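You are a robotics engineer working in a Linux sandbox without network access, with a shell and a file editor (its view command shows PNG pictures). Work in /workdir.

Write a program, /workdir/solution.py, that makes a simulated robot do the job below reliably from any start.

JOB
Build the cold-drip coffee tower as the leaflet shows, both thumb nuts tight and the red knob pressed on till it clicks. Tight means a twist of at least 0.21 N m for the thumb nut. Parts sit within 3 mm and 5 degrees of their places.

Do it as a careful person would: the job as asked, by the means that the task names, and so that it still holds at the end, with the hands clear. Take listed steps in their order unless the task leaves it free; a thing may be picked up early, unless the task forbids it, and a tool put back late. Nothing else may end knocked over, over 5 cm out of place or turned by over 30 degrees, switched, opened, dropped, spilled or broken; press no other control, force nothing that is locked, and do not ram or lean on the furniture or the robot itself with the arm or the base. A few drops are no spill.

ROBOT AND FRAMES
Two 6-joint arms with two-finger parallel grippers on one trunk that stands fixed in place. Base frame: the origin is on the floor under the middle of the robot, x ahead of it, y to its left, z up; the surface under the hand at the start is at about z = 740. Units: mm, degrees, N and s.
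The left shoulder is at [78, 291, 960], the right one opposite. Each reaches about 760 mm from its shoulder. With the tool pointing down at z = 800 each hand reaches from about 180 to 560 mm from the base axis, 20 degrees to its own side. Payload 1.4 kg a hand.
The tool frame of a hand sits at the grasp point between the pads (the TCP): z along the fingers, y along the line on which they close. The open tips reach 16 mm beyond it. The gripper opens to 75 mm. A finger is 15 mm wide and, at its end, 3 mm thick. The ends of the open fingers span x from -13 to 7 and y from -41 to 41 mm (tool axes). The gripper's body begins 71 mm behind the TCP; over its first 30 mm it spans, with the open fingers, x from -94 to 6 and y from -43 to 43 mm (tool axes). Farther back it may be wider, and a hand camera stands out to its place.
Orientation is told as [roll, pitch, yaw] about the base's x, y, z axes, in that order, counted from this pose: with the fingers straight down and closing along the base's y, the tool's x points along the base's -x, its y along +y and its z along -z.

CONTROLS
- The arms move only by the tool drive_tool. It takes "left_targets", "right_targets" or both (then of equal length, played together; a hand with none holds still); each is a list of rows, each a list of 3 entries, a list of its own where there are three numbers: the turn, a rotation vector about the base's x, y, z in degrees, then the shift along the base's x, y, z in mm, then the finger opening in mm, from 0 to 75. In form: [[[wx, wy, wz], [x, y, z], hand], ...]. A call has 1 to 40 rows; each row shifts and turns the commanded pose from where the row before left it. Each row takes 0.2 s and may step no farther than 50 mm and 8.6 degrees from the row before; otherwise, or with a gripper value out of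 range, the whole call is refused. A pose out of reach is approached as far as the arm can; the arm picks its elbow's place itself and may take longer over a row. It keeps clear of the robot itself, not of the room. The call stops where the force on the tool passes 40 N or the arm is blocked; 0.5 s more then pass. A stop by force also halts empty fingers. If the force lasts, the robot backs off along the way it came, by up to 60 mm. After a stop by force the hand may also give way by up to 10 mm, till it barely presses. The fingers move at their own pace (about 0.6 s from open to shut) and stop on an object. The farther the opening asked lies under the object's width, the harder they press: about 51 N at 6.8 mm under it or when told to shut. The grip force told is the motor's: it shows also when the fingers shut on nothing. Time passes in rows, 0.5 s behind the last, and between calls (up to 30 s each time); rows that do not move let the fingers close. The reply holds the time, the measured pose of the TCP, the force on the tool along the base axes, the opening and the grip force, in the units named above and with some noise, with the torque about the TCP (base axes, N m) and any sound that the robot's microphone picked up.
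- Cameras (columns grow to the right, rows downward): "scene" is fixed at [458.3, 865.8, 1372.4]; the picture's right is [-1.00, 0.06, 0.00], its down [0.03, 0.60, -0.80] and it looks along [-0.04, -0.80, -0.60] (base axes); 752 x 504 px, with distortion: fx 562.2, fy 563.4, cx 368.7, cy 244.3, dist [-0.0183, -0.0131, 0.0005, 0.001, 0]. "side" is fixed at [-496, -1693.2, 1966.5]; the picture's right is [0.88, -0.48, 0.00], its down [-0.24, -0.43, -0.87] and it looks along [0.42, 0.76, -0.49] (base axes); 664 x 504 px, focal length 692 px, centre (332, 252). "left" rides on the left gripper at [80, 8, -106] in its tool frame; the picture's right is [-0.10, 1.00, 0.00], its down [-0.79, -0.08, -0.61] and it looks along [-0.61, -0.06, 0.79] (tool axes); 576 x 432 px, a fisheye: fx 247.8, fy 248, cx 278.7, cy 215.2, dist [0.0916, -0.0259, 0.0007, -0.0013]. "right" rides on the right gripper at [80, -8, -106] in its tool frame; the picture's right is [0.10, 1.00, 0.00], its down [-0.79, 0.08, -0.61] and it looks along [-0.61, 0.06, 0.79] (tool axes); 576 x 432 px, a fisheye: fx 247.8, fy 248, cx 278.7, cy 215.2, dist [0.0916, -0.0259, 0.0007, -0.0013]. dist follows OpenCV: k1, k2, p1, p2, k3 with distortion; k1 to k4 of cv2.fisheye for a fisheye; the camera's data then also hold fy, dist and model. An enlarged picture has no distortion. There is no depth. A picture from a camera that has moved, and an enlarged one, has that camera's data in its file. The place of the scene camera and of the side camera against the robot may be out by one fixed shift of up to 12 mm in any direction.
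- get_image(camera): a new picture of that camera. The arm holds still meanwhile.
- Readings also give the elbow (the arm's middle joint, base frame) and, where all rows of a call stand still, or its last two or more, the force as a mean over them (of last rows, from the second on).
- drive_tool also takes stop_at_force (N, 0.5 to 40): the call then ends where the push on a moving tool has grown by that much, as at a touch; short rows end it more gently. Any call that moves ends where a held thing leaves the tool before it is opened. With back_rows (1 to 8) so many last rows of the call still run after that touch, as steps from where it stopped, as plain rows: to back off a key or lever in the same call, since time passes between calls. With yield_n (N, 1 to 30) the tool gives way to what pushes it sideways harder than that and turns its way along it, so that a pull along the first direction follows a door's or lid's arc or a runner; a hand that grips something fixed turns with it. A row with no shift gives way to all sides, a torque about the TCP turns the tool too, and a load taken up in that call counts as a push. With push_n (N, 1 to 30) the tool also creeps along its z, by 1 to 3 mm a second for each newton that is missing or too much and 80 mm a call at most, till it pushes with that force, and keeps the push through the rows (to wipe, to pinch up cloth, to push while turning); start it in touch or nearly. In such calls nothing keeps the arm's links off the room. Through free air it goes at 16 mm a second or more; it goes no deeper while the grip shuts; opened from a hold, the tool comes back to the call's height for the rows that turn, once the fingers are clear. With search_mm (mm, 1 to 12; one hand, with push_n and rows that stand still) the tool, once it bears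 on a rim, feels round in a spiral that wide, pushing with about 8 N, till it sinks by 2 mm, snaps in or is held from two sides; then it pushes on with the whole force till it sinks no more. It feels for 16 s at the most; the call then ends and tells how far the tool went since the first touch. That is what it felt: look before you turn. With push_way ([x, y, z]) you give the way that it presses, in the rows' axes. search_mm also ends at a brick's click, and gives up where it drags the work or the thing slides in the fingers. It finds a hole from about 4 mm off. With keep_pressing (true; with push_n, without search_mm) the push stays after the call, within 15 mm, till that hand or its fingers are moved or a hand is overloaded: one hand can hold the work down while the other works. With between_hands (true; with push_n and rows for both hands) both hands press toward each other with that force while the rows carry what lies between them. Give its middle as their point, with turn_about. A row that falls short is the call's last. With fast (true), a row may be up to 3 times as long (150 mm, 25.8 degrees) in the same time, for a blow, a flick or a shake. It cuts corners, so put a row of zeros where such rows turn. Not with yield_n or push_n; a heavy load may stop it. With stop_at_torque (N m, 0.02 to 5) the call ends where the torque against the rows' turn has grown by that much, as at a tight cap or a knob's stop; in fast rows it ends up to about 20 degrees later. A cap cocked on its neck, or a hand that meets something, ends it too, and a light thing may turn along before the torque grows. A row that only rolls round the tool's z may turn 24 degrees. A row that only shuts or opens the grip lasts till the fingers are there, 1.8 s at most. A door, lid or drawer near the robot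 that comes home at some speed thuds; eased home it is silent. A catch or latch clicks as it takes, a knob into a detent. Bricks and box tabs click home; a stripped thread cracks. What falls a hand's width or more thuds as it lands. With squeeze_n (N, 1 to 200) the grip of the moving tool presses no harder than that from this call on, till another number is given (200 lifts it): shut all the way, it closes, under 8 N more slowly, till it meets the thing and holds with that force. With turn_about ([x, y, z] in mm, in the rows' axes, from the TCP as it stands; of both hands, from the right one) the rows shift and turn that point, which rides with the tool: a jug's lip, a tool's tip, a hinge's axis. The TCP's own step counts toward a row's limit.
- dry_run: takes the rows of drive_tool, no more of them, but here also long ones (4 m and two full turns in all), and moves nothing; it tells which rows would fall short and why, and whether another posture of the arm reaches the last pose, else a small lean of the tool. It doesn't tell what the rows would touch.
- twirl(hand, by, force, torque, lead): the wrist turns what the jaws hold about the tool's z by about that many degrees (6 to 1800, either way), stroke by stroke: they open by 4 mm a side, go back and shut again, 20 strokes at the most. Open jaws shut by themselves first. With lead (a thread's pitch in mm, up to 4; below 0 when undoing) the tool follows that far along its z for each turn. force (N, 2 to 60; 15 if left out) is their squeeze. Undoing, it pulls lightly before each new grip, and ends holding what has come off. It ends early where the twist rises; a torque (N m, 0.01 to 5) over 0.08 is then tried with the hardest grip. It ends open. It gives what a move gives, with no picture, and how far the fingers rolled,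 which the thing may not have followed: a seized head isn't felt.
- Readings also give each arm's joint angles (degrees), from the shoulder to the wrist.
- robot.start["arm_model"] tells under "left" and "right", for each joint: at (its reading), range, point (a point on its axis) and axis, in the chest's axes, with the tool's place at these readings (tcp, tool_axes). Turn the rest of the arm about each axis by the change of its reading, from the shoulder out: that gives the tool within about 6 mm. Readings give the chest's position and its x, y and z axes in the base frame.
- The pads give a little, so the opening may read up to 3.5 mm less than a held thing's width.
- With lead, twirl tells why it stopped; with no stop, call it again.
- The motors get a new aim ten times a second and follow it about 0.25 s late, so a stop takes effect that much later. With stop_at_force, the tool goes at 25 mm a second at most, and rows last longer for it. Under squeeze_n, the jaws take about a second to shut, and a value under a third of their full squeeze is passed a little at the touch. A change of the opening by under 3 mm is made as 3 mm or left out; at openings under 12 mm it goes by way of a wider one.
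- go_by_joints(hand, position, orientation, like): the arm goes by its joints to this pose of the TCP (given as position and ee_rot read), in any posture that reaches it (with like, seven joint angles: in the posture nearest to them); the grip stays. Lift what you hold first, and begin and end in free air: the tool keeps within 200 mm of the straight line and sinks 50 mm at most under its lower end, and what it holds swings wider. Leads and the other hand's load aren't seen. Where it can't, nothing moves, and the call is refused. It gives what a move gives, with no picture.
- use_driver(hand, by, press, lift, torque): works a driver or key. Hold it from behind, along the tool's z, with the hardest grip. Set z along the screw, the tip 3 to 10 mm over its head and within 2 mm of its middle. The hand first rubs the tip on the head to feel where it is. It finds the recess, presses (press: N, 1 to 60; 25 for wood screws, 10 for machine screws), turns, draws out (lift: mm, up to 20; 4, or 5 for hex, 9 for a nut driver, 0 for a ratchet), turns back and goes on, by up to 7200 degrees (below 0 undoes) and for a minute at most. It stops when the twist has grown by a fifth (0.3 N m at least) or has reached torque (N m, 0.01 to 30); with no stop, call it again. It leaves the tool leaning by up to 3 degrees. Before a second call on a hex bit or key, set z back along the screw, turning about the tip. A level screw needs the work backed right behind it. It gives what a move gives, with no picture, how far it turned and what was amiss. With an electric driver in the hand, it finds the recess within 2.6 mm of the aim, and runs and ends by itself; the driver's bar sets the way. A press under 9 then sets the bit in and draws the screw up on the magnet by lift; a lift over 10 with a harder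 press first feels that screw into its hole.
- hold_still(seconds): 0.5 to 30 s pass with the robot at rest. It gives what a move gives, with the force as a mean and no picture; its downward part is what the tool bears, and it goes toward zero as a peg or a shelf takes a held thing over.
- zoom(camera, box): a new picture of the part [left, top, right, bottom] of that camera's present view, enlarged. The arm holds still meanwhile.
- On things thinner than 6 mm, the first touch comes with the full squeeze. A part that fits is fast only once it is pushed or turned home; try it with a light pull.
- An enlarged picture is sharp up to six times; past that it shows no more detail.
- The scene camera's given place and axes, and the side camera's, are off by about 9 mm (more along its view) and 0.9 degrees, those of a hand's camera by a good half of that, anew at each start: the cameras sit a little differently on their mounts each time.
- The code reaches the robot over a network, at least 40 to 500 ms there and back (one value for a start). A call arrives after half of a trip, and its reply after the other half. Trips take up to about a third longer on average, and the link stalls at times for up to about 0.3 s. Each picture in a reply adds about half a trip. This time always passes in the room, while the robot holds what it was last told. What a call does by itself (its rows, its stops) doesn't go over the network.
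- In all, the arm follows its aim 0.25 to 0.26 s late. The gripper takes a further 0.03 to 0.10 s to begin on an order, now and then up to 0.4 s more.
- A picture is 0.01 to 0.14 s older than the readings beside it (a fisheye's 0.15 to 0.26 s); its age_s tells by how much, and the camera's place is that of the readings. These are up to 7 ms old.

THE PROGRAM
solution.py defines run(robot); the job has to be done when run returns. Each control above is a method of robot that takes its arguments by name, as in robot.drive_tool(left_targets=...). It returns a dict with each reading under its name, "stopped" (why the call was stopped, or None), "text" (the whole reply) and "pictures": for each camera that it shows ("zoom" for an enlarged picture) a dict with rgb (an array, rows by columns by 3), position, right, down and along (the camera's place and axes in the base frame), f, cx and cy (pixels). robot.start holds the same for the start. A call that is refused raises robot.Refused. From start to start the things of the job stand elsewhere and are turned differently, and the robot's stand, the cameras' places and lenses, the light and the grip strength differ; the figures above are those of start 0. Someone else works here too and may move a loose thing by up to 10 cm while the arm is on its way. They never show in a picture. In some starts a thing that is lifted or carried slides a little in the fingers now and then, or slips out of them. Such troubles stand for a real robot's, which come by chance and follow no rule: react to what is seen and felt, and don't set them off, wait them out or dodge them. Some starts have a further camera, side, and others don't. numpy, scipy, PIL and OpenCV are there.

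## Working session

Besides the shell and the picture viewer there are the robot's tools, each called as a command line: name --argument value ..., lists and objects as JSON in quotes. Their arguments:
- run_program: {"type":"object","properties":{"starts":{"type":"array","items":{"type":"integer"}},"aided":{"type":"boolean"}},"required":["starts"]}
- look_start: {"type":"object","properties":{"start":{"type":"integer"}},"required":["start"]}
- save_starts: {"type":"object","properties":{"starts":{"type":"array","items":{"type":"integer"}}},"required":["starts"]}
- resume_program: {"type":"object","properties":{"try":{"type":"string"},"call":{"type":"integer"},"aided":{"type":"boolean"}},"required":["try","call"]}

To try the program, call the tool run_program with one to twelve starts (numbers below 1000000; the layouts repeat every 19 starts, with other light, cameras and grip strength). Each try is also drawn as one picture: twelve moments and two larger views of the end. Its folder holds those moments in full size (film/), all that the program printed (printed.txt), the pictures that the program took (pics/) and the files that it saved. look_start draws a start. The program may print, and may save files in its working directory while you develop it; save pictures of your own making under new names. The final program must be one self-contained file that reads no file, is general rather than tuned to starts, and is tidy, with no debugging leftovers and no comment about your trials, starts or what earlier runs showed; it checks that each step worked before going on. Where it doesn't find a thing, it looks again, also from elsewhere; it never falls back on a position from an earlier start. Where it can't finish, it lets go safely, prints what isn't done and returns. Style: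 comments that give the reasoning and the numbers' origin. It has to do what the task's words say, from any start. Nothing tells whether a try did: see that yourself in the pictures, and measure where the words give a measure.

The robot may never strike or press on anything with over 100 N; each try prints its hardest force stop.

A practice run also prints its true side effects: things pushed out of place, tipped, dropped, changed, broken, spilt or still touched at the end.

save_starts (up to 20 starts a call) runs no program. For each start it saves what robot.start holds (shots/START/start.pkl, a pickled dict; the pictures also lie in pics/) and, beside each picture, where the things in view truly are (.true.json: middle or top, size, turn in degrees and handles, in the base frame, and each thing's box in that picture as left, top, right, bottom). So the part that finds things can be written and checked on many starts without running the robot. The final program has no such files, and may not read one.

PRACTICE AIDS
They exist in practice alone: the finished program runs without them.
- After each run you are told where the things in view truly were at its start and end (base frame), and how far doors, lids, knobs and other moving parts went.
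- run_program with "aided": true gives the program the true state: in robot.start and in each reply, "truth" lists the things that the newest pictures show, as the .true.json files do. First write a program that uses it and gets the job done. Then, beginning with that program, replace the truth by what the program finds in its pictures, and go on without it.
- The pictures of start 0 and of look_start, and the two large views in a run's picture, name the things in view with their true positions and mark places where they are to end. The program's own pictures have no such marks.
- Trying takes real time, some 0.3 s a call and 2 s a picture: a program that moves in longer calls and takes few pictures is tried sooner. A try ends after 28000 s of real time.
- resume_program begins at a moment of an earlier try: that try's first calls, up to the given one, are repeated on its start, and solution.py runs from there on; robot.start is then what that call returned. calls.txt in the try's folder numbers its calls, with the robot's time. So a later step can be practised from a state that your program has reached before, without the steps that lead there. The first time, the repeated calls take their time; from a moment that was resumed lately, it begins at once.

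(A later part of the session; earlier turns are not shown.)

```bash
cd /workdir && ls -la . dev dev/src runs && wc -l dev/src/* dev/*.py
```

```text
.:
total 36
drwxr-xr-x  7 agent agent 4096 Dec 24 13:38 .
drwxr-xr-x 22 root  root  4096 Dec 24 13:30 ..
drwxr-xr-x  4 agent agent 4096 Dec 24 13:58 dev
drwxr-xr-x  2 agent agent 4096 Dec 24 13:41 pics
drwxr-xr-x  9 agent agent 4096 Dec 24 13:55 runs
drwxr-xr-x 21 agent agent 4096 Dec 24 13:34 shots
-rw-r--r--  1 agent agent 1910 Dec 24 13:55 solution.py
drwxr-xr-x  3 agent agent 4096 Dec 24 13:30 start0

dev:
total 420
drwxr-xr-x 4 agent agent   4096 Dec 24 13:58 .
drwxr-xr-x 7 agent agent   4096 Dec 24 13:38 ..
drwxr-xr-x 2 agent agent   4096 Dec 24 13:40 __pycache__
-rw-r--r-- 1 agent agent    217 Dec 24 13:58 build.py
-rw-r--r-- 1 agent agent 341056 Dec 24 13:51 cal0.pkl
-rw-r--r-- 1 agent agent   1061 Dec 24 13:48 g1.py
-rw-r--r-- 1 agent agent   3953 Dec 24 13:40 k0.py
-rw-r--r-- 1 agent agent  17933 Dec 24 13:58 lib.py
-rw-r--r-- 1 agent agent   2075 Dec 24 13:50 m1.py
-rw-r--r-- 1 agent agent   2332 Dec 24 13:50 m2.py
-rw-r--r-- 1 agent agent   3467 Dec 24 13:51 m3.py
-rw-r--r-- 1 agent agent   1088 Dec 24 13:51 mont.py
-rw-r--r-- 1 agent agent   1198 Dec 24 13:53 o1.py
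-rw-r--r-- 1 agent agent    442 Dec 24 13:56 o2.py
drwxr-xr-x 2 agent agent   4096 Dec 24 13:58 src
-rw-r--r-- 1 agent agent   1220 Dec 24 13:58 t1.py
-rw-r--r-- 1 agent agent   5021 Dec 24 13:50 v0.py

dev/src:
total 36
drwxr-xr-x 2 agent agent 4096 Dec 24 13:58 .
drwxr-xr-x 4 agent agent 4096 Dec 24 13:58 ..
-rw-r--r-- 1 agent agent  329 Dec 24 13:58 00_head.py
-rw-r--r-- 1 agent agent 5798 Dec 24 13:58 10_geometry.py
-rw-r--r-- 1 agent agent 6023 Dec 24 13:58 20_shapes.py
-rw-r--r-- 1 agent agent 5784 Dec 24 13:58 30_chain.py

runs:
total 36
drwxr-xr-x 9 agent agent 4096 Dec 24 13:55 .
drwxr-xr-x 7 agent agent 4096 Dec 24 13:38 ..
drwxr-xr-x 4 agent agent 4096 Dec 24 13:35 002_start0
drwxr-xr-x 4 agent agent 4096 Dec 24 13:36 003_start0
drwxr-xr-x 4 agent agent 4096 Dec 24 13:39 004_start0
drwxr-xr-x 4 agent agent 4096 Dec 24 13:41 005_start0
drwxr-xr-x 4 agent agent 4096 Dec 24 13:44 006_start0
drwxr-xr-x 4 agent agent 4096 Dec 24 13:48 007_start0
drwxr-xr-x 4 agent agent 4096 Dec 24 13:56 008_start0
   14 dev/src/00_head.py
  158 dev/src/10_geometry.py
  110 dev/src/20_shapes.py
  120 dev/src/30_chain.py
    4 dev/build.py
   16 dev/g1.py
   65 dev/k0.py
  401 dev/lib.py
   29 dev/m1.py
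   39 dev/m2.py
   56 dev/m3.py
   16 dev/mont.py
   14 dev/o1.py
    8 dev/o2.py
   17 dev/t1.py
   83 dev/v0.py
 1150 total
```

```bash
cd /workdir && cat dev/src/00_head.py dev/src/10_geometry.py dev/src/20_shapes.py dev/src/30_chain.py
```

```text
"""Build the cold-drip coffee tower in the order of its leaflet."""
import itertools

import cv2
import numpy as np
from scipy.sparse.csgraph import dijkstra
from scipy.spatial import ConvexHull, cKDTree

TABLE = 740.0       # height of the work top, from the task


class Trouble(Exception):
    """A step did not work out."""


# ---------------------------------------------------------------------------
# Geometry. Poses are 4 x 4 matrices; lengths are in mm and angles in degrees.
# ---------------------------------------------------------------------------

def rot(vector):
    return cv2.Rodrigues(np.radians(np.asarray(vector, float)))[0]


def rotvec(R):
    sine = np.array([R[2, 1] - R[1, 2], R[0, 2] - R[2, 0], R[1, 0] - R[0, 1]]) / 2
    size, cosine = np.linalg.norm(sine), (np.trace(R) - 1) / 2
    if size < 1e-4 and cosine < 0:
        return np.degrees(cv2.Rodrigues(np.ascontiguousarray(R))[0].ravel())
    return np.degrees(sine * (np.arctan2(size, cosine) / size if size > 1e-12 else 1))


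def pose(place=(0, 0, 0), R=None):
    T = np.eye(4)
    T[:3, 3] = place
    if R is not None:
        T[:3, :3] = R
    return T


def upright(x, y, yaw=0, z=TABLE):
    return pose((x, y, z), rot((0, 0, yaw)))


def inverse(T):
    return pose(-T[:3, :3].T @ T[:3, 3], T[:3, :3].T)


def carry(T, points):
    return np.asarray(points, float) @ T[:3, :3].T + T[:3, 3]


def nudged(T, twist):
    """T shifted and turned by six numbers given in its own axes."""
    return T @ pose(twist[:3], rot(twist[3:]))


def twist_between(A, B):
    D = inverse(A) @ B
    return np.r_[D[:3, 3], rotvec(D[:3, :3])]


def shifted(T, shift):
    return pose(T[:3, 3] + shift, T[:3, :3])


def raised(T, height):
    return shifted(T, (0, 0, height))


def gap(A, B):
    """Distance and angle between two poses."""
    twist = twist_between(A, B)
    return np.linalg.norm(twist[:3]), np.linalg.norm(twist[3:])


def between(A, B, step, turn):
    """Evenly spaced poses after A up to B, at most step mm and turn degrees apart."""
    count = int(max(1, *np.ceil(np.divide(gap(A, B), (step, turn)))))
    return [nudged(A, twist_between(A, B) * (i + 1) / count) for i in range(count)]


def unit(vector):
    return np.asarray(vector, float) / np.linalg.norm(vector)


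def yaw_of(T):
    return np.degrees(np.arctan2(T[1, 0], T[0, 0]))


def lean_of(T):
    return np.degrees(np.arccos(np.clip(T[2, 2], -1, 1)))


def wrapped(angle, period=360):
    return (angle + period / 2) % period - period / 2


DOWN = np.diag([-1.0, 1.0, -1.0])       # the tool's axes at roll = pitch = yaw = 0


def attitude(heading, tilt):
    """Tool axes with level jaws, the fingers tilted from straight down toward the heading."""
    return rot((0, 0, heading)) @ rot((0, -tilt, 0)) @ DOWN


def rectangle(x0, x1, y0, y1, *heights):
    return [(x, y, z) for z in heights for x, y in ((x0, y0), (x1, y0), (x1, y1), (x0, y1))]


def ring(radius, z, x=0.0, count=12):
    angle = np.arange(count) * 2 * np.pi / count
    return np.c_[x + radius * np.cos(angle), radius * np.sin(angle), np.full(count, float(z))]


class Hull:
    """A convex solid, kept as its corners and its bounding planes."""

    def __init__(self, corners):
        self.corners = np.asarray(corners, float)
        self.planes = np.unique(ConvexHull(self.corners).equations.round(5), axis=0)

    def distance(self, points):
        """Negative inside; never more than the true distance outside."""
        return (points @ self.planes[:, :3].T + self.planes[:, 3]).max(axis=-1)

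    def hides(self, points, eye, swell):
        """Which sight lines from the points to the eye pass through the swollen solid."""
        start = points @ self.planes[:, :3].T + self.planes[:, 3] - swell
        slope = (eye - points) @ self.planes[:, :3].T
        slope[np.abs(slope) < 1e-9] = 1e-9
        enter = np.where(slope < 0, -start / slope, 0).max(axis=1)
        leave = np.where(slope > 0, -start / slope, 1).min(axis=1)
        return np.maximum(enter, 0) < np.minimum(leave, 1)


class Tube:
    """An upright hollow cylinder on the x axis of its part."""

    def __init__(self, bore, radius, z0, z1, x=0.0):
        self.bore, self.radius, self.z0, self.z1, self.x = bore, radius, z0, z1, x

    def hides(self, points, eye, swell):
        way = eye - points
        way[np.abs(way) < 1e-9] = 1e-9
        ends = (np.array([[self.z0 - swell], [self.z1 + swell]]) - points[:, 2]) / way[:, 2]
        first, last = np.maximum(ends.min(axis=0), 0), np.minimum(ends.max(axis=0), 1)
        start, way = points[:, :2] - (self.x, 0), way[:, :2]
        nearest = np.clip(-(start * way).sum(axis=1) / (way * way).sum(axis=1), first, last)
        reach = [np.linalg.norm(start + t[:, None] * way, axis=1) for t in (nearest, first, last)]
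        return ((first < last) & (reach[0] < self.radius + swell)
                & (np.maximum(reach[1], reach[2]) > self.bore - swell))

    def outline(self, eye):
        """The two lines along which the wall turns away from the eye."""
        across = eye[:2] - (self.x, 0)
        distance = np.linalg.norm(across)
        if self.z1 - self.z0 < 5 or distance < self.radius + 1:
            return []
        angles = np.arctan2(across[1], across[0]) + np.arccos(self.radius / distance) * np.array([1, -1])
        feet = np.c_[self.x + self.radius * np.cos(angles), self.radius * np.sin(angles)]
        return [((*foot, self.z0 + 1), (*foot, self.z1 - 1)) for foot in feet]

    def balls(self):
        """Rows of x, y, z and radius that stand for the solid in clearance checks."""
        if self.radius < 10:
            heights = np.linspace(self.z0 + 2, self.z1 - 2, int((self.z1 - self.z0) / 6) + 2)
            return np.array([(self.x, 0, z, self.radius) for z in heights])
        heights = np.linspace(self.z0, self.z1, int((self.z1 - self.z0) / 10) + 2)
        points = [ring(self.radius, z, self.x, int(self.radius * 0.8)) for z in heights]
        points += [ring(r, self.z1, self.x, int(r * 0.7) + 1) for r in np.arange(self.radius - 9, self.bore, -9)]
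        return np.pad(np.vstack(points), ((0, 0), (0, 1)))


# ---------------------------------------------------------------------------
# The things of the job. Sizes were measured in close-up pictures; each part's
# origin is the middle of its foot.
# ---------------------------------------------------------------------------

class Shape:
    """What a part looks like (circles, lines), what it hides (solids) and the room it takes."""

    def __init__(self, tubes=(), circles=(), lines=(), slab=None, glass=(), hulls=()):
        self.tubes = [Tube(*tube) for tube in tubes]
        self.circles, self.lines = list(circles), list(lines)
        self.solids = self.tubes + list(hulls)
        balls = [tube.balls() for tube in self.tubes + [Tube(*tube) for tube in glass]]
        if slab:
            length, width, height = slab
            corners = rectangle(-length / 2, length / 2, -width / 2, width / 2, 0, height)
            self.solids.append(Hull(corners))
            self.lines += [(corners[z + i], corners[z + (i + 1) % 4]) for z in (0, 4) for i in range(4)]
            balls.append([(x, y, height - 2, 2) for x in np.linspace(2 - length / 2, length / 2 - 2, length // 10)
                          for y in np.linspace(2 - width / 2, width / 2 - 2, width // 10 + 1)])
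        self.balls = np.vstack(balls) if balls else np.zeros((0, 4))
        self.height = max([tube[3] for tube in (*tubes, *glass)] + [slab[2] if slab else 0])
        self.radius = max(np.hypot(self.balls[:, 0], self.balls[:, 1]) + self.balls[:, 3], default=0)

    def edges(self, eye, step):
        """Points about step mm apart on the edges that the eye sees, and their directions."""
        points, ways = [], []
        for radius, z, *x in self.circles:
            count = int(max(10, 2 * np.pi * radius / step))
            points.append(ring(radius, z, *x, count=count))
            ways.append(np.cross((0, 0, 1), ring(1, 0, count=count)))
        for a, b in self.lines + [line for tube in self.tubes for line in tube.outline(eye)]:
            way = np.subtract(b, a)
            count = int(max(2, np.linalg.norm(way) / step))
            points.append(a + np.outer((np.arange(count) + 0.5) / count, way))
            ways.append(np.tile(unit(way), (count, 1)))
        points, ways = np.vstack(points), np.vstack(ways)
        seen = ~self.hides(points, eye, -0.15)
        return points[seen], ways[seen]

    def hides(self, points, eye, swell):
        hidden = np.zeros(len(points), bool)
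        for solid in self.solids:
            hidden |= solid.hides(points, eye, swell)
        return hidden


def cap(spigot, bore):
    """A 56 mm flange on a 7 mm spigot, with 1 mm chamfers: shower disc, collar and lid."""
    return Shape(tubes=[(bore, 28, 7, 16), (bore + 1, 27, 16, 17), (bore, spigot, 0, 7)],
                 circles=[(28, 7), (28, 16), (27, 17), (bore + 1, 17), (bore, 16), (spigot, 1)])


def vessel(neck, shoulder, height, band):
    """Clear glass shows too faintly to measure; its coloured band is what the cameras use."""
    return Shape(tubes=[(28.1, 28.5, *band)], circles=[(28.5, z) for z in band],
                 glass=[(neck - 3, neck, 0, shoulder), (25, 28, shoulder, height)])


def spacer(height):
    return Shape(tubes=[(4.6, 9, 0, height)], circles=[(9, 0), (9, height), (5, height)])


SLAB, ROD, ROD_TOP = 14, 60, 223    # the base: slab thickness, rods from the middle, their height
LEAFLET_TOP = (170, 243)            # an A3 sheet leans back this far and stands this high
RACK_SLOTS = {"valve": 100, "short 1": 50, "short 2": 0, "long 1": -50, "long 2": -100}

SHAPES = {
    "base": Shape(slab=(170, 100, SLAB), tubes=[(0, 4, SLAB, ROD_TOP, x) for x in (-ROD, ROD)],
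                  circles=[(33, SLAB + 2), (29.5, SLAB + 2)] + [(3.5, ROD_TOP, x) for x in (-ROD, ROD)]),
    "shelf": Shape(slab=(160, 56, 12), circles=[(20, 12), (5, 12, -ROD), (5, 12, ROD)]),
    "long": spacer(100),
    "short": spacer(70),
    "carafe": vessel(28, 5, 74, (42, 58)),
    "cup": vessel(19.5, 24, 66, (54, 64)),
    "reservoir": vessel(14, 18, 78, (64, 76)),
    "mesh": Shape(tubes=[(0, 24, 0, 3), (0, 2.5, 3, 18), (0, 6, 18, 28)],
                  circles=[(24, 3), (20, 3), (6, 18), (5.7, 28)]),
    "disc": cap(24.5, 3),
    "collar": cap(19.5, 15),
    "lid": cap(24.5, 4.8),
    "nut": Shape(tubes=[(4.5, 14, 4, 14), (4.5, 9, 0, 4)], circles=[(14, 14), (14, 4), (4.5, 14)]),
    "valve": Shape(tubes=[(0, 4, 0, 98)], circles=[(3.5, 98)]),
    "knob": Shape(tubes=[(0, 12, 0, 13)], circles=[(12, 13), (12, 0)]),
    "rack": Shape(slab=(250, 50, 10), tubes=[(4, 11, 10, 30, RACK_SLOTS["valve"])],
                  circles=[(11, 30, RACK_SLOTS["valve"])]),
    "leaflet": Shape(lines=[((0, -210, 2), (0, 210, 2))]
                     + [((LEAFLET_TOP[0], -210, LEAFLET_TOP[1]), (LEAFLET_TOP[0], 210, LEAFLET_TOP[1]))]
                     + [((0, y, 2), (LEAFLET_TOP[0], y, LEAFLET_TOP[1])) for y in (-210, 210)]),
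}

# The hand in tool axes, from the task's figures and from pictures by the other hand.
# A finger's rows give z, its back edge's x and its thickness; its front edge is at x = 7.
FINGER = [(16, -5, 3), (0, -22, 7), (-20, -42, 14), (-35, -60, 20), (-47, -95, 26), (-62, -95, 26)]
HOUSING = [Hull(rectangle(-95, 7, -46, 46, -57, -82)),
           Hull(np.vstack([ring(31, z, -44, 8) for z in (-80, -195)])),     # motors
           Hull(rectangle(-95, -70, -17, 17, -80, -107)),
           Hull(rectangle(-15, 75, -12, 12, -110, -122))]                   # camera stalk
CAMERA_BOX = Hull(rectangle(72, 102, -20, 20, -100, -130))
FINGER_HULLS = {side: [Hull([corner for z, back, thick in rows
                             for corner in rectangle(back, 7, 0, side * thick, z)])
                       for rows in (FINGER[:2], FINGER[1:4], FINGER[3:])] for side in (1, -1)}


def hand_solids(opening):
    """The hand's convex pieces, each with its shift along the tool's y."""
    return ([(hull, side * opening / 2) for side, hulls in FINGER_HULLS.items() for hull in hulls]
            + [(hull, 0) for hull in HOUSING])


# ---------------------------------------------------------------------------
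# Kinematics and the running estimate
# ---------------------------------------------------------------------------

class Chain:
    """Closed-form kinematics of one arm, set up from robot.start["arm_model"].

    Its six angles are: swivel about the vertical, three pitches (shoulder, elbow, wrist)
    and the wrist's sideways bend and roll. Each differs from a joint reading only by a
    sign and a constant.
    """

    def __init__(self, model, chest):
        joints = [0, 1, 3, 4, 5, 6]     # the third of the seven readings is a dummy
        points, axes = np.array(model["point"])[joints] + chest, np.array(model["axis"])[joints]
        tool = pose(np.add(model["tcp"], chest), rot(rotvec(np.array(model["tool_axes"]).T)))
        wrist = points[5] + axes[5] * ((points[4] - points[5]) @ axes[5])   # the last two axes meet here
        self.foot = np.r_[points[0, :2], points[1, 2]]
        self.shoulder = np.linalg.norm(points[1] - self.foot)
        self.links = np.linalg.norm(np.diff([*points[1:4], wrist], axis=0), axis=1)
        self.wrist = carry(inverse(tool), wrist)
        self.start = tool
        sense = np.sign([axes[0, 2], 1, 1, 1, axes[4] @ np.cross(axes[3], tool[:3, 2]), axes[5] @ tool[:3, 2]])
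        ranges = np.array(model["range"])[joints] - np.array(model["at"])[joints, None]
        self.low, self.high = np.sort(self.angles(tool)[0][:, None] + sense[:, None] * ranges, axis=1).T

    def angles(self, T):
        """The angles for a tool pose, and by how many mm the arm could stretch farther."""
        wrist = carry(T, self.wrist) - self.foot
        swivel = np.degrees(np.arctan2(wrist[1], wrist[0]))
        R = rot((0, 0, -swivel)) @ T[:3, :3]
        pitch = np.arctan2(R[0, 2], R[2, 2]) % (2 * np.pi)
        upper, fore, last = self.links
        out = np.hypot(wrist[0], wrist[1]) - self.shoulder - last * np.sin(pitch)
        up = wrist[2] - last * np.cos(pitch)
        elbow = np.arccos(np.clip((out ** 2 + up ** 2 - upper ** 2 - fore ** 2) / (2 * upper * fore), -1, 1))
        shoulder = np.arctan2(out, up) - np.arctan2(fore * np.sin(elbow), upper + fore * np.cos(elbow))
        rest = [shoulder, elbow, pitch - shoulder - elbow, -np.arcsin(R[1, 2]), np.arctan2(R[1, 0], R[1, 1])]
        return np.r_[swivel, np.degrees(rest)], upper + fore - np.hypot(out, up)

    def joints(self, angles):
        """The places of shoulder, elbow, wrist pitch joint and wrist centre."""
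        swivel, pitches = np.radians(angles[0]), np.radians(np.cumsum(angles[1:4]))
        out = self.shoulder + np.cumsum(np.r_[0, self.links * np.sin(pitches)])
        up = np.cumsum(np.r_[0, self.links * np.cos(pitches)])
        return self.foot + np.c_[out * np.cos(swivel), out * np.sin(swivel), up]

    def tool(self, angles):
        R = (rot((0, 0, angles[0])) @ rot((0, angles[1:4].sum(), 0))
             @ rot((angles[4], 0, 0)) @ rot((0, 0, angles[5])))
        return pose(self.joints(angles)[3] - R @ self.wrist, R)

    def balls(self, angles):
        """Rows of x, y, z and radius that cover the links and the wrist's side motor."""
        shoulder, elbow, pitch, wrist = self.joints(angles)
        side = rot((0, 0, angles[0])) @ rot((0, angles[1:4].sum(), 0)) @ (-1, 0, 0)
        centres = [*np.linspace(shoulder, elbow, 5), *np.linspace(elbow, pitch, 6)[1:],
                   wrist + 55 * side, pitch + 40 * side, wrist]
        return np.c_[centres, [50, 40, 40, 40, 55, 45, 40, 40, 40, 45, 42, 35, 36]]


class Belief:
    """One Gaussian over every unknown: the errors of arms and cameras, and the parts' places."""

    def __init__(self):
        self.mean, self.cov = np.zeros(0), np.zeros((0, 0))

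    def add(self, sigma):
        slot = len(self.mean) + np.arange(len(sigma))
        self.mean, self.cov = np.pad(self.mean, (0, len(slot))), np.pad(self.cov, (0, len(slot)))
        self.loosen(slot, sigma)
        return slot

    def loosen(self, slot, sigma):
        self.cov[slot, slot] += np.square(sigma)

    def fade(self, slot, keep, sigma):
        """Keep only a share of what is known about these unknowns; sigma is their natural spread."""
        keep = np.broadcast_to(keep, len(slot))
        self.mean[slot] *= keep
        self.cov[slot] *= keep[:, None]
        self.cov[:, slot] *= keep
        self.loosen(slot, np.sqrt(1 - keep ** 2) * sigma)

    def slopes(self, function, slots):
        """How the pose function(mean) moves, in its own axes, with each unknown."""
        centre, slopes = function(self.mean), np.zeros((6, len(self.mean)))
        for i in slots:
            mean = self.mean.copy()
            mean[i] += 0.01
            slopes[:, i] = twist_between(centre, function(mean)) / 0.01
        return slopes


class Body:
    """A thing that rests on the table, in a hand or on the tower (its parent)."""

    def __init__(self, belief, name):
        self.belief, self.name, self.kind = belief, name, name.split()[0]
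        self.shape = SHAPES[self.kind]
        self.slot = belief.add(np.ones(6))
        self.parent = self.rest = None

    def put(self, parent, rest, sigma):
        self.parent, self.rest = parent, rest
        self.belief.fade(self.slot, 0.0, np.array(sigma))

    def relative(self, mean=None):
        return nudged(self.rest, (self.belief.mean if mean is None else mean)[self.slot])

    def pose(self, mean=None):
        return self.parent.pose(mean) @ self.relative(mean) if self.parent else self.relative(mean)

    def slots(self):
        return np.r_[self.slot, self.parent.slots()] if self.parent else self.slot

    def balls(self, T=None):
        return np.c_[carry(self.pose() if T is None else T, self.shape.balls[:, :3]), self.shape.balls[:, 3]]
```

```bash
cd /workdir && cat dev/k0.py dev/v0.py dev/mont.py dev/o1.py dev/build.py solution.py
```

```text
import numpy as np, cv2, pickle
from scipy.spatial.transform import Rotation as Rot
def rv(v): return Rot.from_rotvec(np.radians(v)).as_matrix()
def vr(R): return np.degrees(Rot.from_matrix(R).as_rotvec())
DOWN=np.diag([-1.,1,-1])
def from_rpy(e): return Rot.from_euler('xyz',e,degrees=True).as_matrix()@DOWN
def to_rpy(R): return Rot.from_matrix(R@DOWN).as_euler('xyz',degrees=True)
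def att(heading,tilt): return rv([0,0,heading])@rv([0,-tilt,0])@DOWN
def unit(v): v=np.asarray(v,float); return v/np.linalg.norm(v)
class Kin:
    def __init__(s,m,chest):
        k=[0,1,3,4,5,6]
        s.at=np.array(m['at'])[k]; s.rng=np.array(m['range'])[k]
        s.pt=np.array(m['point'])[k]+chest; s.ax=np.array([unit(m['axis'][i]) for i in k])
        s.tcp=np.array(m['tcp'])+chest; s.R0=Rot.from_matrix(np.array(m['tool_axes']).T).as_matrix()
    def fk(s,q,full=False):
        R=np.eye(3);t=np.zeros(3);P=[];A=[]
        for i in range(6):
            P.append(R@s.pt[i]+t);A.append(R@s.ax[i])
            Ri=rv(s.ax[i]*(q[i]-s.at[i])); t=t+R@(s.pt[i]-Ri@s.pt[i]); R=R@Ri
        return (R@s.tcp+t,R@s.R0)+((np.array(P),np.array(A)) if full else ())
    def ik(s,p,R,q0):
        q=np.array(q0,float)
        for it in range(60):
            p1,R1,P,A=s.fk(q,True)
            e=np.r_[p-p1,200*np.radians(vr(R@R1.T))]
            if np.linalg.norm(e)<.05: break
            J=np.vstack([np.cross(A,p1-P).T,200*A.T])
            d=np.degrees(np.linalg.solve(J.T@J+100*np.eye(6),J.T@e)); d*=min(1,20/np.abs(d).max())
            q=np.clip(q+d,s.rng[:,0],s.rng[:,1])
        return q,np.linalg.norm(e)
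def project(pic,X):
    X=np.atleast_2d(X)-np.array(pic['position']); c=X@np.array([pic['right'],pic['down'],pic['along']]).T
    f=pic['f'];fy=pic.get('fy',f)
    if pic.get('model')=='fisheye':
        r=np.hypot(c[:,0],c[:,1])+1e-9; th=np.arctan2(r,c[:,2]); k=pic['dist']
        d=th*(1+k[0]*th**2+k[1]*th**4+k[2]*th**6+k[3]*th**8)/r
        return np.c_[pic['cx']+f*c[:,0]*d,pic['cy']+fy*c[:,1]*d]
    return np.c_[pic['cx']+f*c[:,0]/c[:,2],pic['cy']+fy*c[:,1]/c[:,2]]
class Arm:
    def __init__(s,robot,side):
        s.robot=robot;s.side=side;s.r=robot.start
        s.kin=Kin(robot.start['arm_model'][side],np.array(robot.start['chest position']))
        s.p,s.R=s.pose();s.g=75;s.cam=None;s.log=[]
    def pose(s): return np.array(s.r[s.side+'_position']),from_rpy(s.r[s.side+'_ee_rot'])
    def q(s): return np.array(s.r[s.side+'_joint angles'])[[0,1,3,4,5,6]]
    def move(s,p=None,R=None,g=None,step=35,turn=7,extra=0,**kw):
        p=s.p if p is None else np.array(p,float); R=s.R if R is None else R; g=s.g if g is None else g
        w=vr(R@s.R.T); d=p-s.p; n=int(max(1,np.ceil(np.linalg.norm(d)/step),np.ceil(np.linalg.norm(w)/turn)))
        rows=[[list(w/n),list(d/n),g]]*n+[[[0,0,0],[0,0,0],g]]*extra
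        s.r=s.robot.drive_tool(**{s.side+'_targets':rows},**kw); s.g=g
        s.p,s.R=p,R
        if s.r['stopped']: print('STOP',s.r['stopped']); s.p,s.R=s.pose()
        return s.r
    def snap(s,tag=''):
        r=s.robot.get_image(camera=s.side); s.cam=r['pictures'][s.side]
        s.log.append(dict(tag=tag,side=s.side,pic=s.cam,r={k:v for k,v in s.r.items() if k!='pictures'},truth=r.get('truth'))); return s.cam
    def zoom(s,X,rad,tag=''):
        p,R=s.pose(); c=dict(s.robot.start['pictures'][s.side]); p0=np.array(s.robot.start[s.side+'_position']);R0=from_rpy(s.robot.start[s.side+'_ee_rot'])
        c['position']=p+R@R0.T@(np.array(c['position'])-p0)
        for k in('right','down','along'): c[k]=R@R0.T@np.array(c[k])
        u=project(c,X)[0]; h=max(30,248*rad/np.linalg.norm(np.array(X)-c['position']))
        box=[int(max(0,u[0]-h)),int(max(0,u[1]-h)),int(min(575,u[0]+h)),int(min(431,u[1]+h))]
        r=s.robot.zoom(camera=s.side,box=box); pic=r['pictures']['zoom']
        s.log.append(dict(tag=tag,side=s.side,pic=pic,r={k:v for k,v in s.r.items() if k!='pictures'},truth=r.get('truth'),box=box)); return pic
from k0 import *
def edge_image(rgb,blur=1.0): return cv2.GaussianBlur(np.log(rgb.astype(np.float32)+16),(0,0),blur)
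def field(img):
    gx=cv2.Sobel(img,cv2.CV_32F,1,0,ksize=3)/8; gy=cv2.Sobel(img,cv2.CV_32F,0,1,ksize=3)/8
    a=(gx*gx-gy*gy).sum(2); b=(2*gx*gy).sum(2); m=np.hypot(a,b)
    return np.dstack([a,b])/(m+.03**2)[...,None]
class View:
    def __init__(s,pic):
        s.pic=pic; s.p=np.array(pic['position'],float); s.R=Rot.from_matrix(np.array([pic['right'],pic['down'],pic['along']]).T).as_matrix()
        s.p0,s.R0=s.p.copy(),s.R.copy(); s.img=edge_image(pic['rgb'],.8); s.F=cv2.GaussianBlur(field(s.img),(0,0),1.0)
    def proj(s,X,p=None,R=None):
        R=s.R if R is None else R; p=s.p if p is None else p
        return project(dict(s.pic,position=p,right=R[:,0],down=R[:,1],along=R[:,2]),X)
def circle(r,z,cx=0,cy=0,n=None):
    n=n or int(max(12,r*2.5)); a=np.arange(n)*2*np.pi/n
    return np.c_[cx+r*np.cos(a),cy+r*np.sin(a),z+0*a],np.c_[-np.sin(a),np.cos(a),0*a]
def line(a,b,step=4):
    a=np.array(a,float);b=np.array(b,float);n=int(max(2,np.linalg.norm(b-a)/step));t=(np.arange(n)+.5)/n
    return a+t[:,None]*(b-a),np.tile(unit(b-a),(n,1))
def samples(shape,C):
    o=[]
    for f in shape:
        if f[0]=='c': o.append(circle(*f[1:]))
        if f[0]=='l': o.append(line(*f[1:]))
        if f[0] in 'tg':
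            ri,r,z0,z1=f[1:5];c=np.array(f[5:7] or (0,0),float);d=C[:2]-c;D=np.linalg.norm(d)
            if D>r+1 and z1-z0>4:
                for sg in(1,-1):
                    a=np.arctan2(d[1],d[0])+sg*np.arccos(r/D);x=c+r*np.array([np.cos(a),np.sin(a)])
                    o.append(line([*x,z0+1],[*x,z1-1],3))
    return np.vstack([a for a,b in o]),np.vstack([b for a,b in o])
def hidden(shape,X,C,eps=.15):
    d=C-X; h=np.zeros(len(X),bool); d[np.abs(d)<1e-9]=1e-9
    for f in shape:
        if f[0]=='t':
            ri,r,z0,z1=f[1:5];c=np.array(f[5:7] or (0,0),float)
            a=(z0+eps-X[:,2])/d[:,2];b=(z1-eps-X[:,2])/d[:,2];ta=np.maximum(np.minimum(a,b),0);tb=np.minimum(np.maximum(a,b),1)
            x=X[:,:2]-c;e=d[:,:2];tm=np.clip(-(x*e).sum(1)/(e*e).sum(1),ta,tb);rr=lambda t:np.linalg.norm(x+t[:,None]*e,axis=1)
            h|=(ta<tb)&(rr(tm)<r-eps)&(np.maximum(rr(ta),rr(tb))>ri+eps)
        if f[0]=='b':
            a=(np.array(f[1])+eps-X)/d;b=(np.array(f[2])-eps-X)/d
            h|=np.maximum(np.minimum(a,b).max(1),0)<np.minimum(np.maximum(a,b).min(1),1)
    return h
def box(a,b,z0,z1,bottom=True):
    c=[(-a,-b),(a,-b),(a,b),(-a,b)]
    return [('b',(-a,-b,z0),(a,b,z1))]+[('l',(*c[i],z),(*c[i-1],z)) for i in range(4) for z in ((z0,z1) if bottom else (z1,))]
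def peaks(v,u,n,S):
    s=np.arange(-S-1,S+1.01,.5,dtype=np.float32); t=np.c_[-n[:,1],n[:,0]]; P=0
    for k in(-1.5,0,1.5):
        g=(u+k*t)[:,None]+s[None,:,None]*n[:,None]; P=P+cv2.remap(v.img,g[...,0].astype(np.float32),g[...,1].astype(np.float32),cv2.INTER_CUBIC,borderMode=cv2.BORDER_REPLICATE)/3
    G=np.linalg.norm(P[:,2:]-P[:,:-2],axis=2); l,m,r=G[:,:-2],G[:,1:-1],G[:,2:]
    ok=(m>l)&(m>=r); off=s[2:-2]+.25*(l-r)/np.minimum(l+r-2*m,-1e-6)*ok
    return off,ok*m*m/(m*m+.04**2)
def draw(v,bodies,k=1,g=.6):
    im=cv2.resize((255*(v.pic['rgb']/255.)**g).astype(np.uint8),None,fx=k,fy=k,interpolation=cv2.INTER_CUBIC)
    for sh,p,R in bodies:
        C=R.T@(v.p-p);X,T=samples(sh,C);X=X[~hidden(sh,X,C)]
        for u in v.proj(p+X@R.T): 
            if np.abs(u).max()<2000: cv2.circle(im,(int(((u[0]+.5)*k-.5)*8),int(((u[1]+.5)*k-.5)*8)),8,(0,255,0),-1,cv2.LINE_AA,3)
    return im
def measure(v,sh,p,R,mask=None):
    C=R.T@(v.p-p);X,T=samples(sh,C);ok=~hidden(sh,X,C)
    u=v.proj(p+X@R.T);t=v.proj(p+(X+.1*T)@R.T)-u;t/=np.linalg.norm(t,axis=1)[:,None]+1e-12
    h,w=v.img.shape[:2];ok&=(u[:,0]>3)&(u[:,0]<w-4)&(u[:,1]>3)&(u[:,1]<h-4)
    if mask is not None: ok&=mask[np.clip(u[:,1],0,h-1).astype(int),np.clip(u[:,0],0,w-1).astype(int)]
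    return X[ok],u[ok],np.c_[-t[:,1],t[:,0]][ok],ok
def shift_search(v,u,n,S,step=1):
    d=np.arange(-S,S+1,step,dtype=np.float32);D=np.stack(np.meshgrid(d,d),-1).reshape(-1,2)
    g=(u[None]+D[:,None]).astype(np.float32);F=cv2.remap(v.F,g[...,0],g[...,1],cv2.INTER_LINEAR)
    sc=(F*np.c_[n[:,0]**2-n[:,1]**2,2*n[:,0]*n[:,1]]).sum(2).mean(1);i=sc.argmax();return D[i],sc[i]
def assign(v,u,n,sig):
    off,st=peaks(v,u,n,int(2.5*sig+1.5));w=st*np.exp(-.5*(off/sig)**2);W=w.sum(1)
    return (w*off).sum(1)/(W+1e-9),W/(W+.15)
def fit_cam(v,bodies,sigs,mask=None,prior=(10,5)):
    for sig in sigs:
        Xs,us,ns=[],[],[]
        for sh,p,R in bodies:
            X,u,n,_=measure(v,sh,p,R,mask);Xs.append(p+X@R.T);us.append(u);ns.append(n)
        X,u,n=map(np.vstack,(Xs,us,ns)); r,w=assign(v,u,n,sig)
        J=np.array([((v.proj(X,v.p+e[:3],rv(e[3:])@v.R)-u)*n).sum(1)/.01 for e in np.eye(6)*.01]).T
        P=np.diag(1/np.repeat(prior,3)**2.); w2=w/sig**2*.3
        H=J.T@(J*w2[:,None])+P;d=np.linalg.solve(H,J.T@(w2*r)-P@np.r_[v.p-v.p0,vr(v.R@v.R0.T)]);v.p=v.p+d[:3];v.R=rv(d[3:])@v.R
    return w.mean(),np.linalg.inv(H)
import cv2,pickle,sys,numpy as np
def mont(ims,cols=4,size=480,out='/workdir/pics/m.png',tags=None):
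    o=[]
    for i,im in enumerate(ims):
        k=size/max(im.shape[:2]); t=np.zeros((size,size,3),np.uint8); r=cv2.resize(im,None,fx=k,fy=k,interpolation=cv2.INTER_AREA)[:size,:size]; t[:r.shape[0],:r.shape[1]]=r
        if tags: cv2.putText(t,str(tags[i]),(4,16),0,.5,(255,255,0),1)
        o.append(t)
    while len(o)%cols:o.append(o[0]*0)
    cv2.imwrite(out,np.vstack([np.hstack(o[i:i+cols]) for i in range(0,len(o),cols)])[:,:,::-1])
def bright(im,g=.7): return (255*(im/255.)**g).astype(np.uint8)
def scat(x,y,c=None,title='',yl=1.2,W=240,H=170):
    im=np.full((H,W,3),255,np.uint8);x=np.array(x,float);lo,hi=x.min(),x.max()+1e-6
    cv2.line(im,(0,H//2),(W,H//2),(180,180,180))
    for i in range(len(x)):
        k=0 if c is None else c[i]; cv2.circle(im,(int(10+(x[i]-lo)/(hi-lo)*(W-20)),int(H/2-y[i]/yl*H/2)),3,(int(127-127*k),60,int(127+127*k)),-1)
    cv2.putText(im,f'{title} [{lo:.1f},{hi:.1f}]',(2,12),0,.4,(0,0,0));cv2.rectangle(im,(0,0),(W-1,H-1),(0,0,0));return im
from k0 import *; from mont import *
def ortho(pic,z,k=.5):
    y,x=np.meshgrid(np.arange(700,-700,-1/k),np.arange(950,-150,-1/k)); X=np.c_[x.ravel(),y.ravel(),x.ravel()*0+z]
    R=Rot.from_matrix(np.array([pic['right'],pic['down'],pic['along']])).as_matrix()
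    K=np.array([[pic['f'],0,pic['cx']],[0,pic.get('fy',pic['f']),pic['cy']],[0,0,1]])
    c=(X-pic['position'])@R.T;u=c[:,:2]/c[:,2:];r2=(u*u).sum(1)[:,None];d=pic.get('dist',[0,0]);u=u*(1+d[0]*r2+d[1]*np.minimum(r2,1)**2)*[K[0,0],K[1,1]]+K[:2,2]
    u=u.reshape(*x.shape,2).astype(np.float32);im=cv2.remap(bright(pic['rgb']),u[...,0],u[...,1],1)
    for a in range(-100,950,100): cv2.line(im,(0,int((950-a)*k)),(2000,int((950-a)*k)),(0,200,0));cv2.putText(im,str(a),(0,int((950-a)*k)),0,.4,(0,0,255))
    for a in range(-600,700,100): cv2.line(im,(int((700-a)*k),0),(int((700-a)*k),2000),(0,200,0));cv2.putText(im,str(a),(int((700-a)*k),12),0,.4,(0,0,255))
    return im
ims=[]
for s,z in((0,740),(5,740),(7,740),(17,740),(8,740),(13,740)):
    st=pickle.load(open(f'../shots/{s}/start.pkl','rb'));ims.append(ortho(st['pictures']['scene'],z,.45))
cv2.imwrite('../pics/m.png',np.vstack([np.hstack(ims[:3]),np.hstack(ims[3:])])[:,:,::-1])
import glob,sys
src=''.join(open(f).read() for f in sorted(glob.glob('/workdir/dev/src/*.py'))).rstrip()+'\n'
open('/workdir/dev/lib.py','w').write(src)
if len(sys.argv)>1: open('/workdir/solution.py','w').write(src)
import sys; sys.path.insert(0,'/workdir/dev')
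from k0 import *
def run(robot):
    R=Arm(robot,'right');L=Arm(robot,'left')
    def pr(tag,a=L):
        r=a.r;s=a.side;print(tag,r['t'],r[s+'_position'],r[s+'_ee_rot'],r[s+'_contact_force'],r[s+'_grip_width'],r['stopped'],[(k,v) for k,v in r.items() if 'short' in k or 'sound' in k])
    def raw(rows,**kw):
        L.r=robot.drive_tool(left_targets=rows,**kw)
    Z=[[0,0,0],[0,0,0],0]
    L.move([320,400,1000],att(0,0),g=0); L.move([320,450,790],att(0,0),extra=2); pr('above')
    raw([[[0,0,0],[0,0,-10],0]]*6,stop_at_force=6); pr('touch')
    raw([Z]*3); pr('zero')
    raw([[[0,0,0],[0,0,20],0]]+[Z]*3); pr('up20')
    raw([[[0,0,0],[0,0,-10],0]]*3+[Z]*3); pr('down30')
    raw([[[0,0,0],[0,0,-10],0]]*1+[Z]*3); pr('down10')
    raw([[[0,0,0],[0,0,20],0]]*2+[Z]*3); pr('up40')
    raw([[[0,0,0],[0,0,25],0]]*6+[Z]*3); pr('up150')
    raw([[[0,0,0],[30,0,0],0]]*8+[Z]*3); pr('x+240')
    raw([[[0,0,0],[-30,0,0],0]]*8+[Z]*3); pr('x-240')
    L.p,L.R=L.pose(); L.move([330,300,950],att(0,20),extra=3); pr('home')
    # self-collision probes
    out=[];rng=np.random.default_rng(0);p0,R0=L.pose()
    R.move([300,-330,1000],att(0,10),extra=2)
    while len(out)<260:
        p=np.array([rng.uniform(170,400),rng.uniform(-120,420),rng.uniform(757,1000)]);Rm=att(rng.uniform(-130,70),rng.uniform(0,75))
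        q,e=L.kin.ik(p,Rm,L.q())
        if e>.1 or np.any(q<L.kin.rng[:,0]+4) or np.any(q>L.kin.rng[:,1]-4): continue
        r=robot.dry_run(left_targets=[[list(vr(Rm@R0.T)),list(p-p0),0]]); out.append((p,Rm,q,r['text']))
    import collections,re
    for k,v in collections.Counter(re.sub(r'[-\d.]+','#',o[3]) for o in out).most_common(12): print(v,k)
    pickle.dump(out,open('probe.pkl','wb'))
    L.move([300,250,1000],att(-80,10),g=75,extra=6);L.snap();L.move([300,330,1000],att(-60,-10),extra=6);L.snap()
    pickle.dump(L.log,open('log.pkl','wb'))
```

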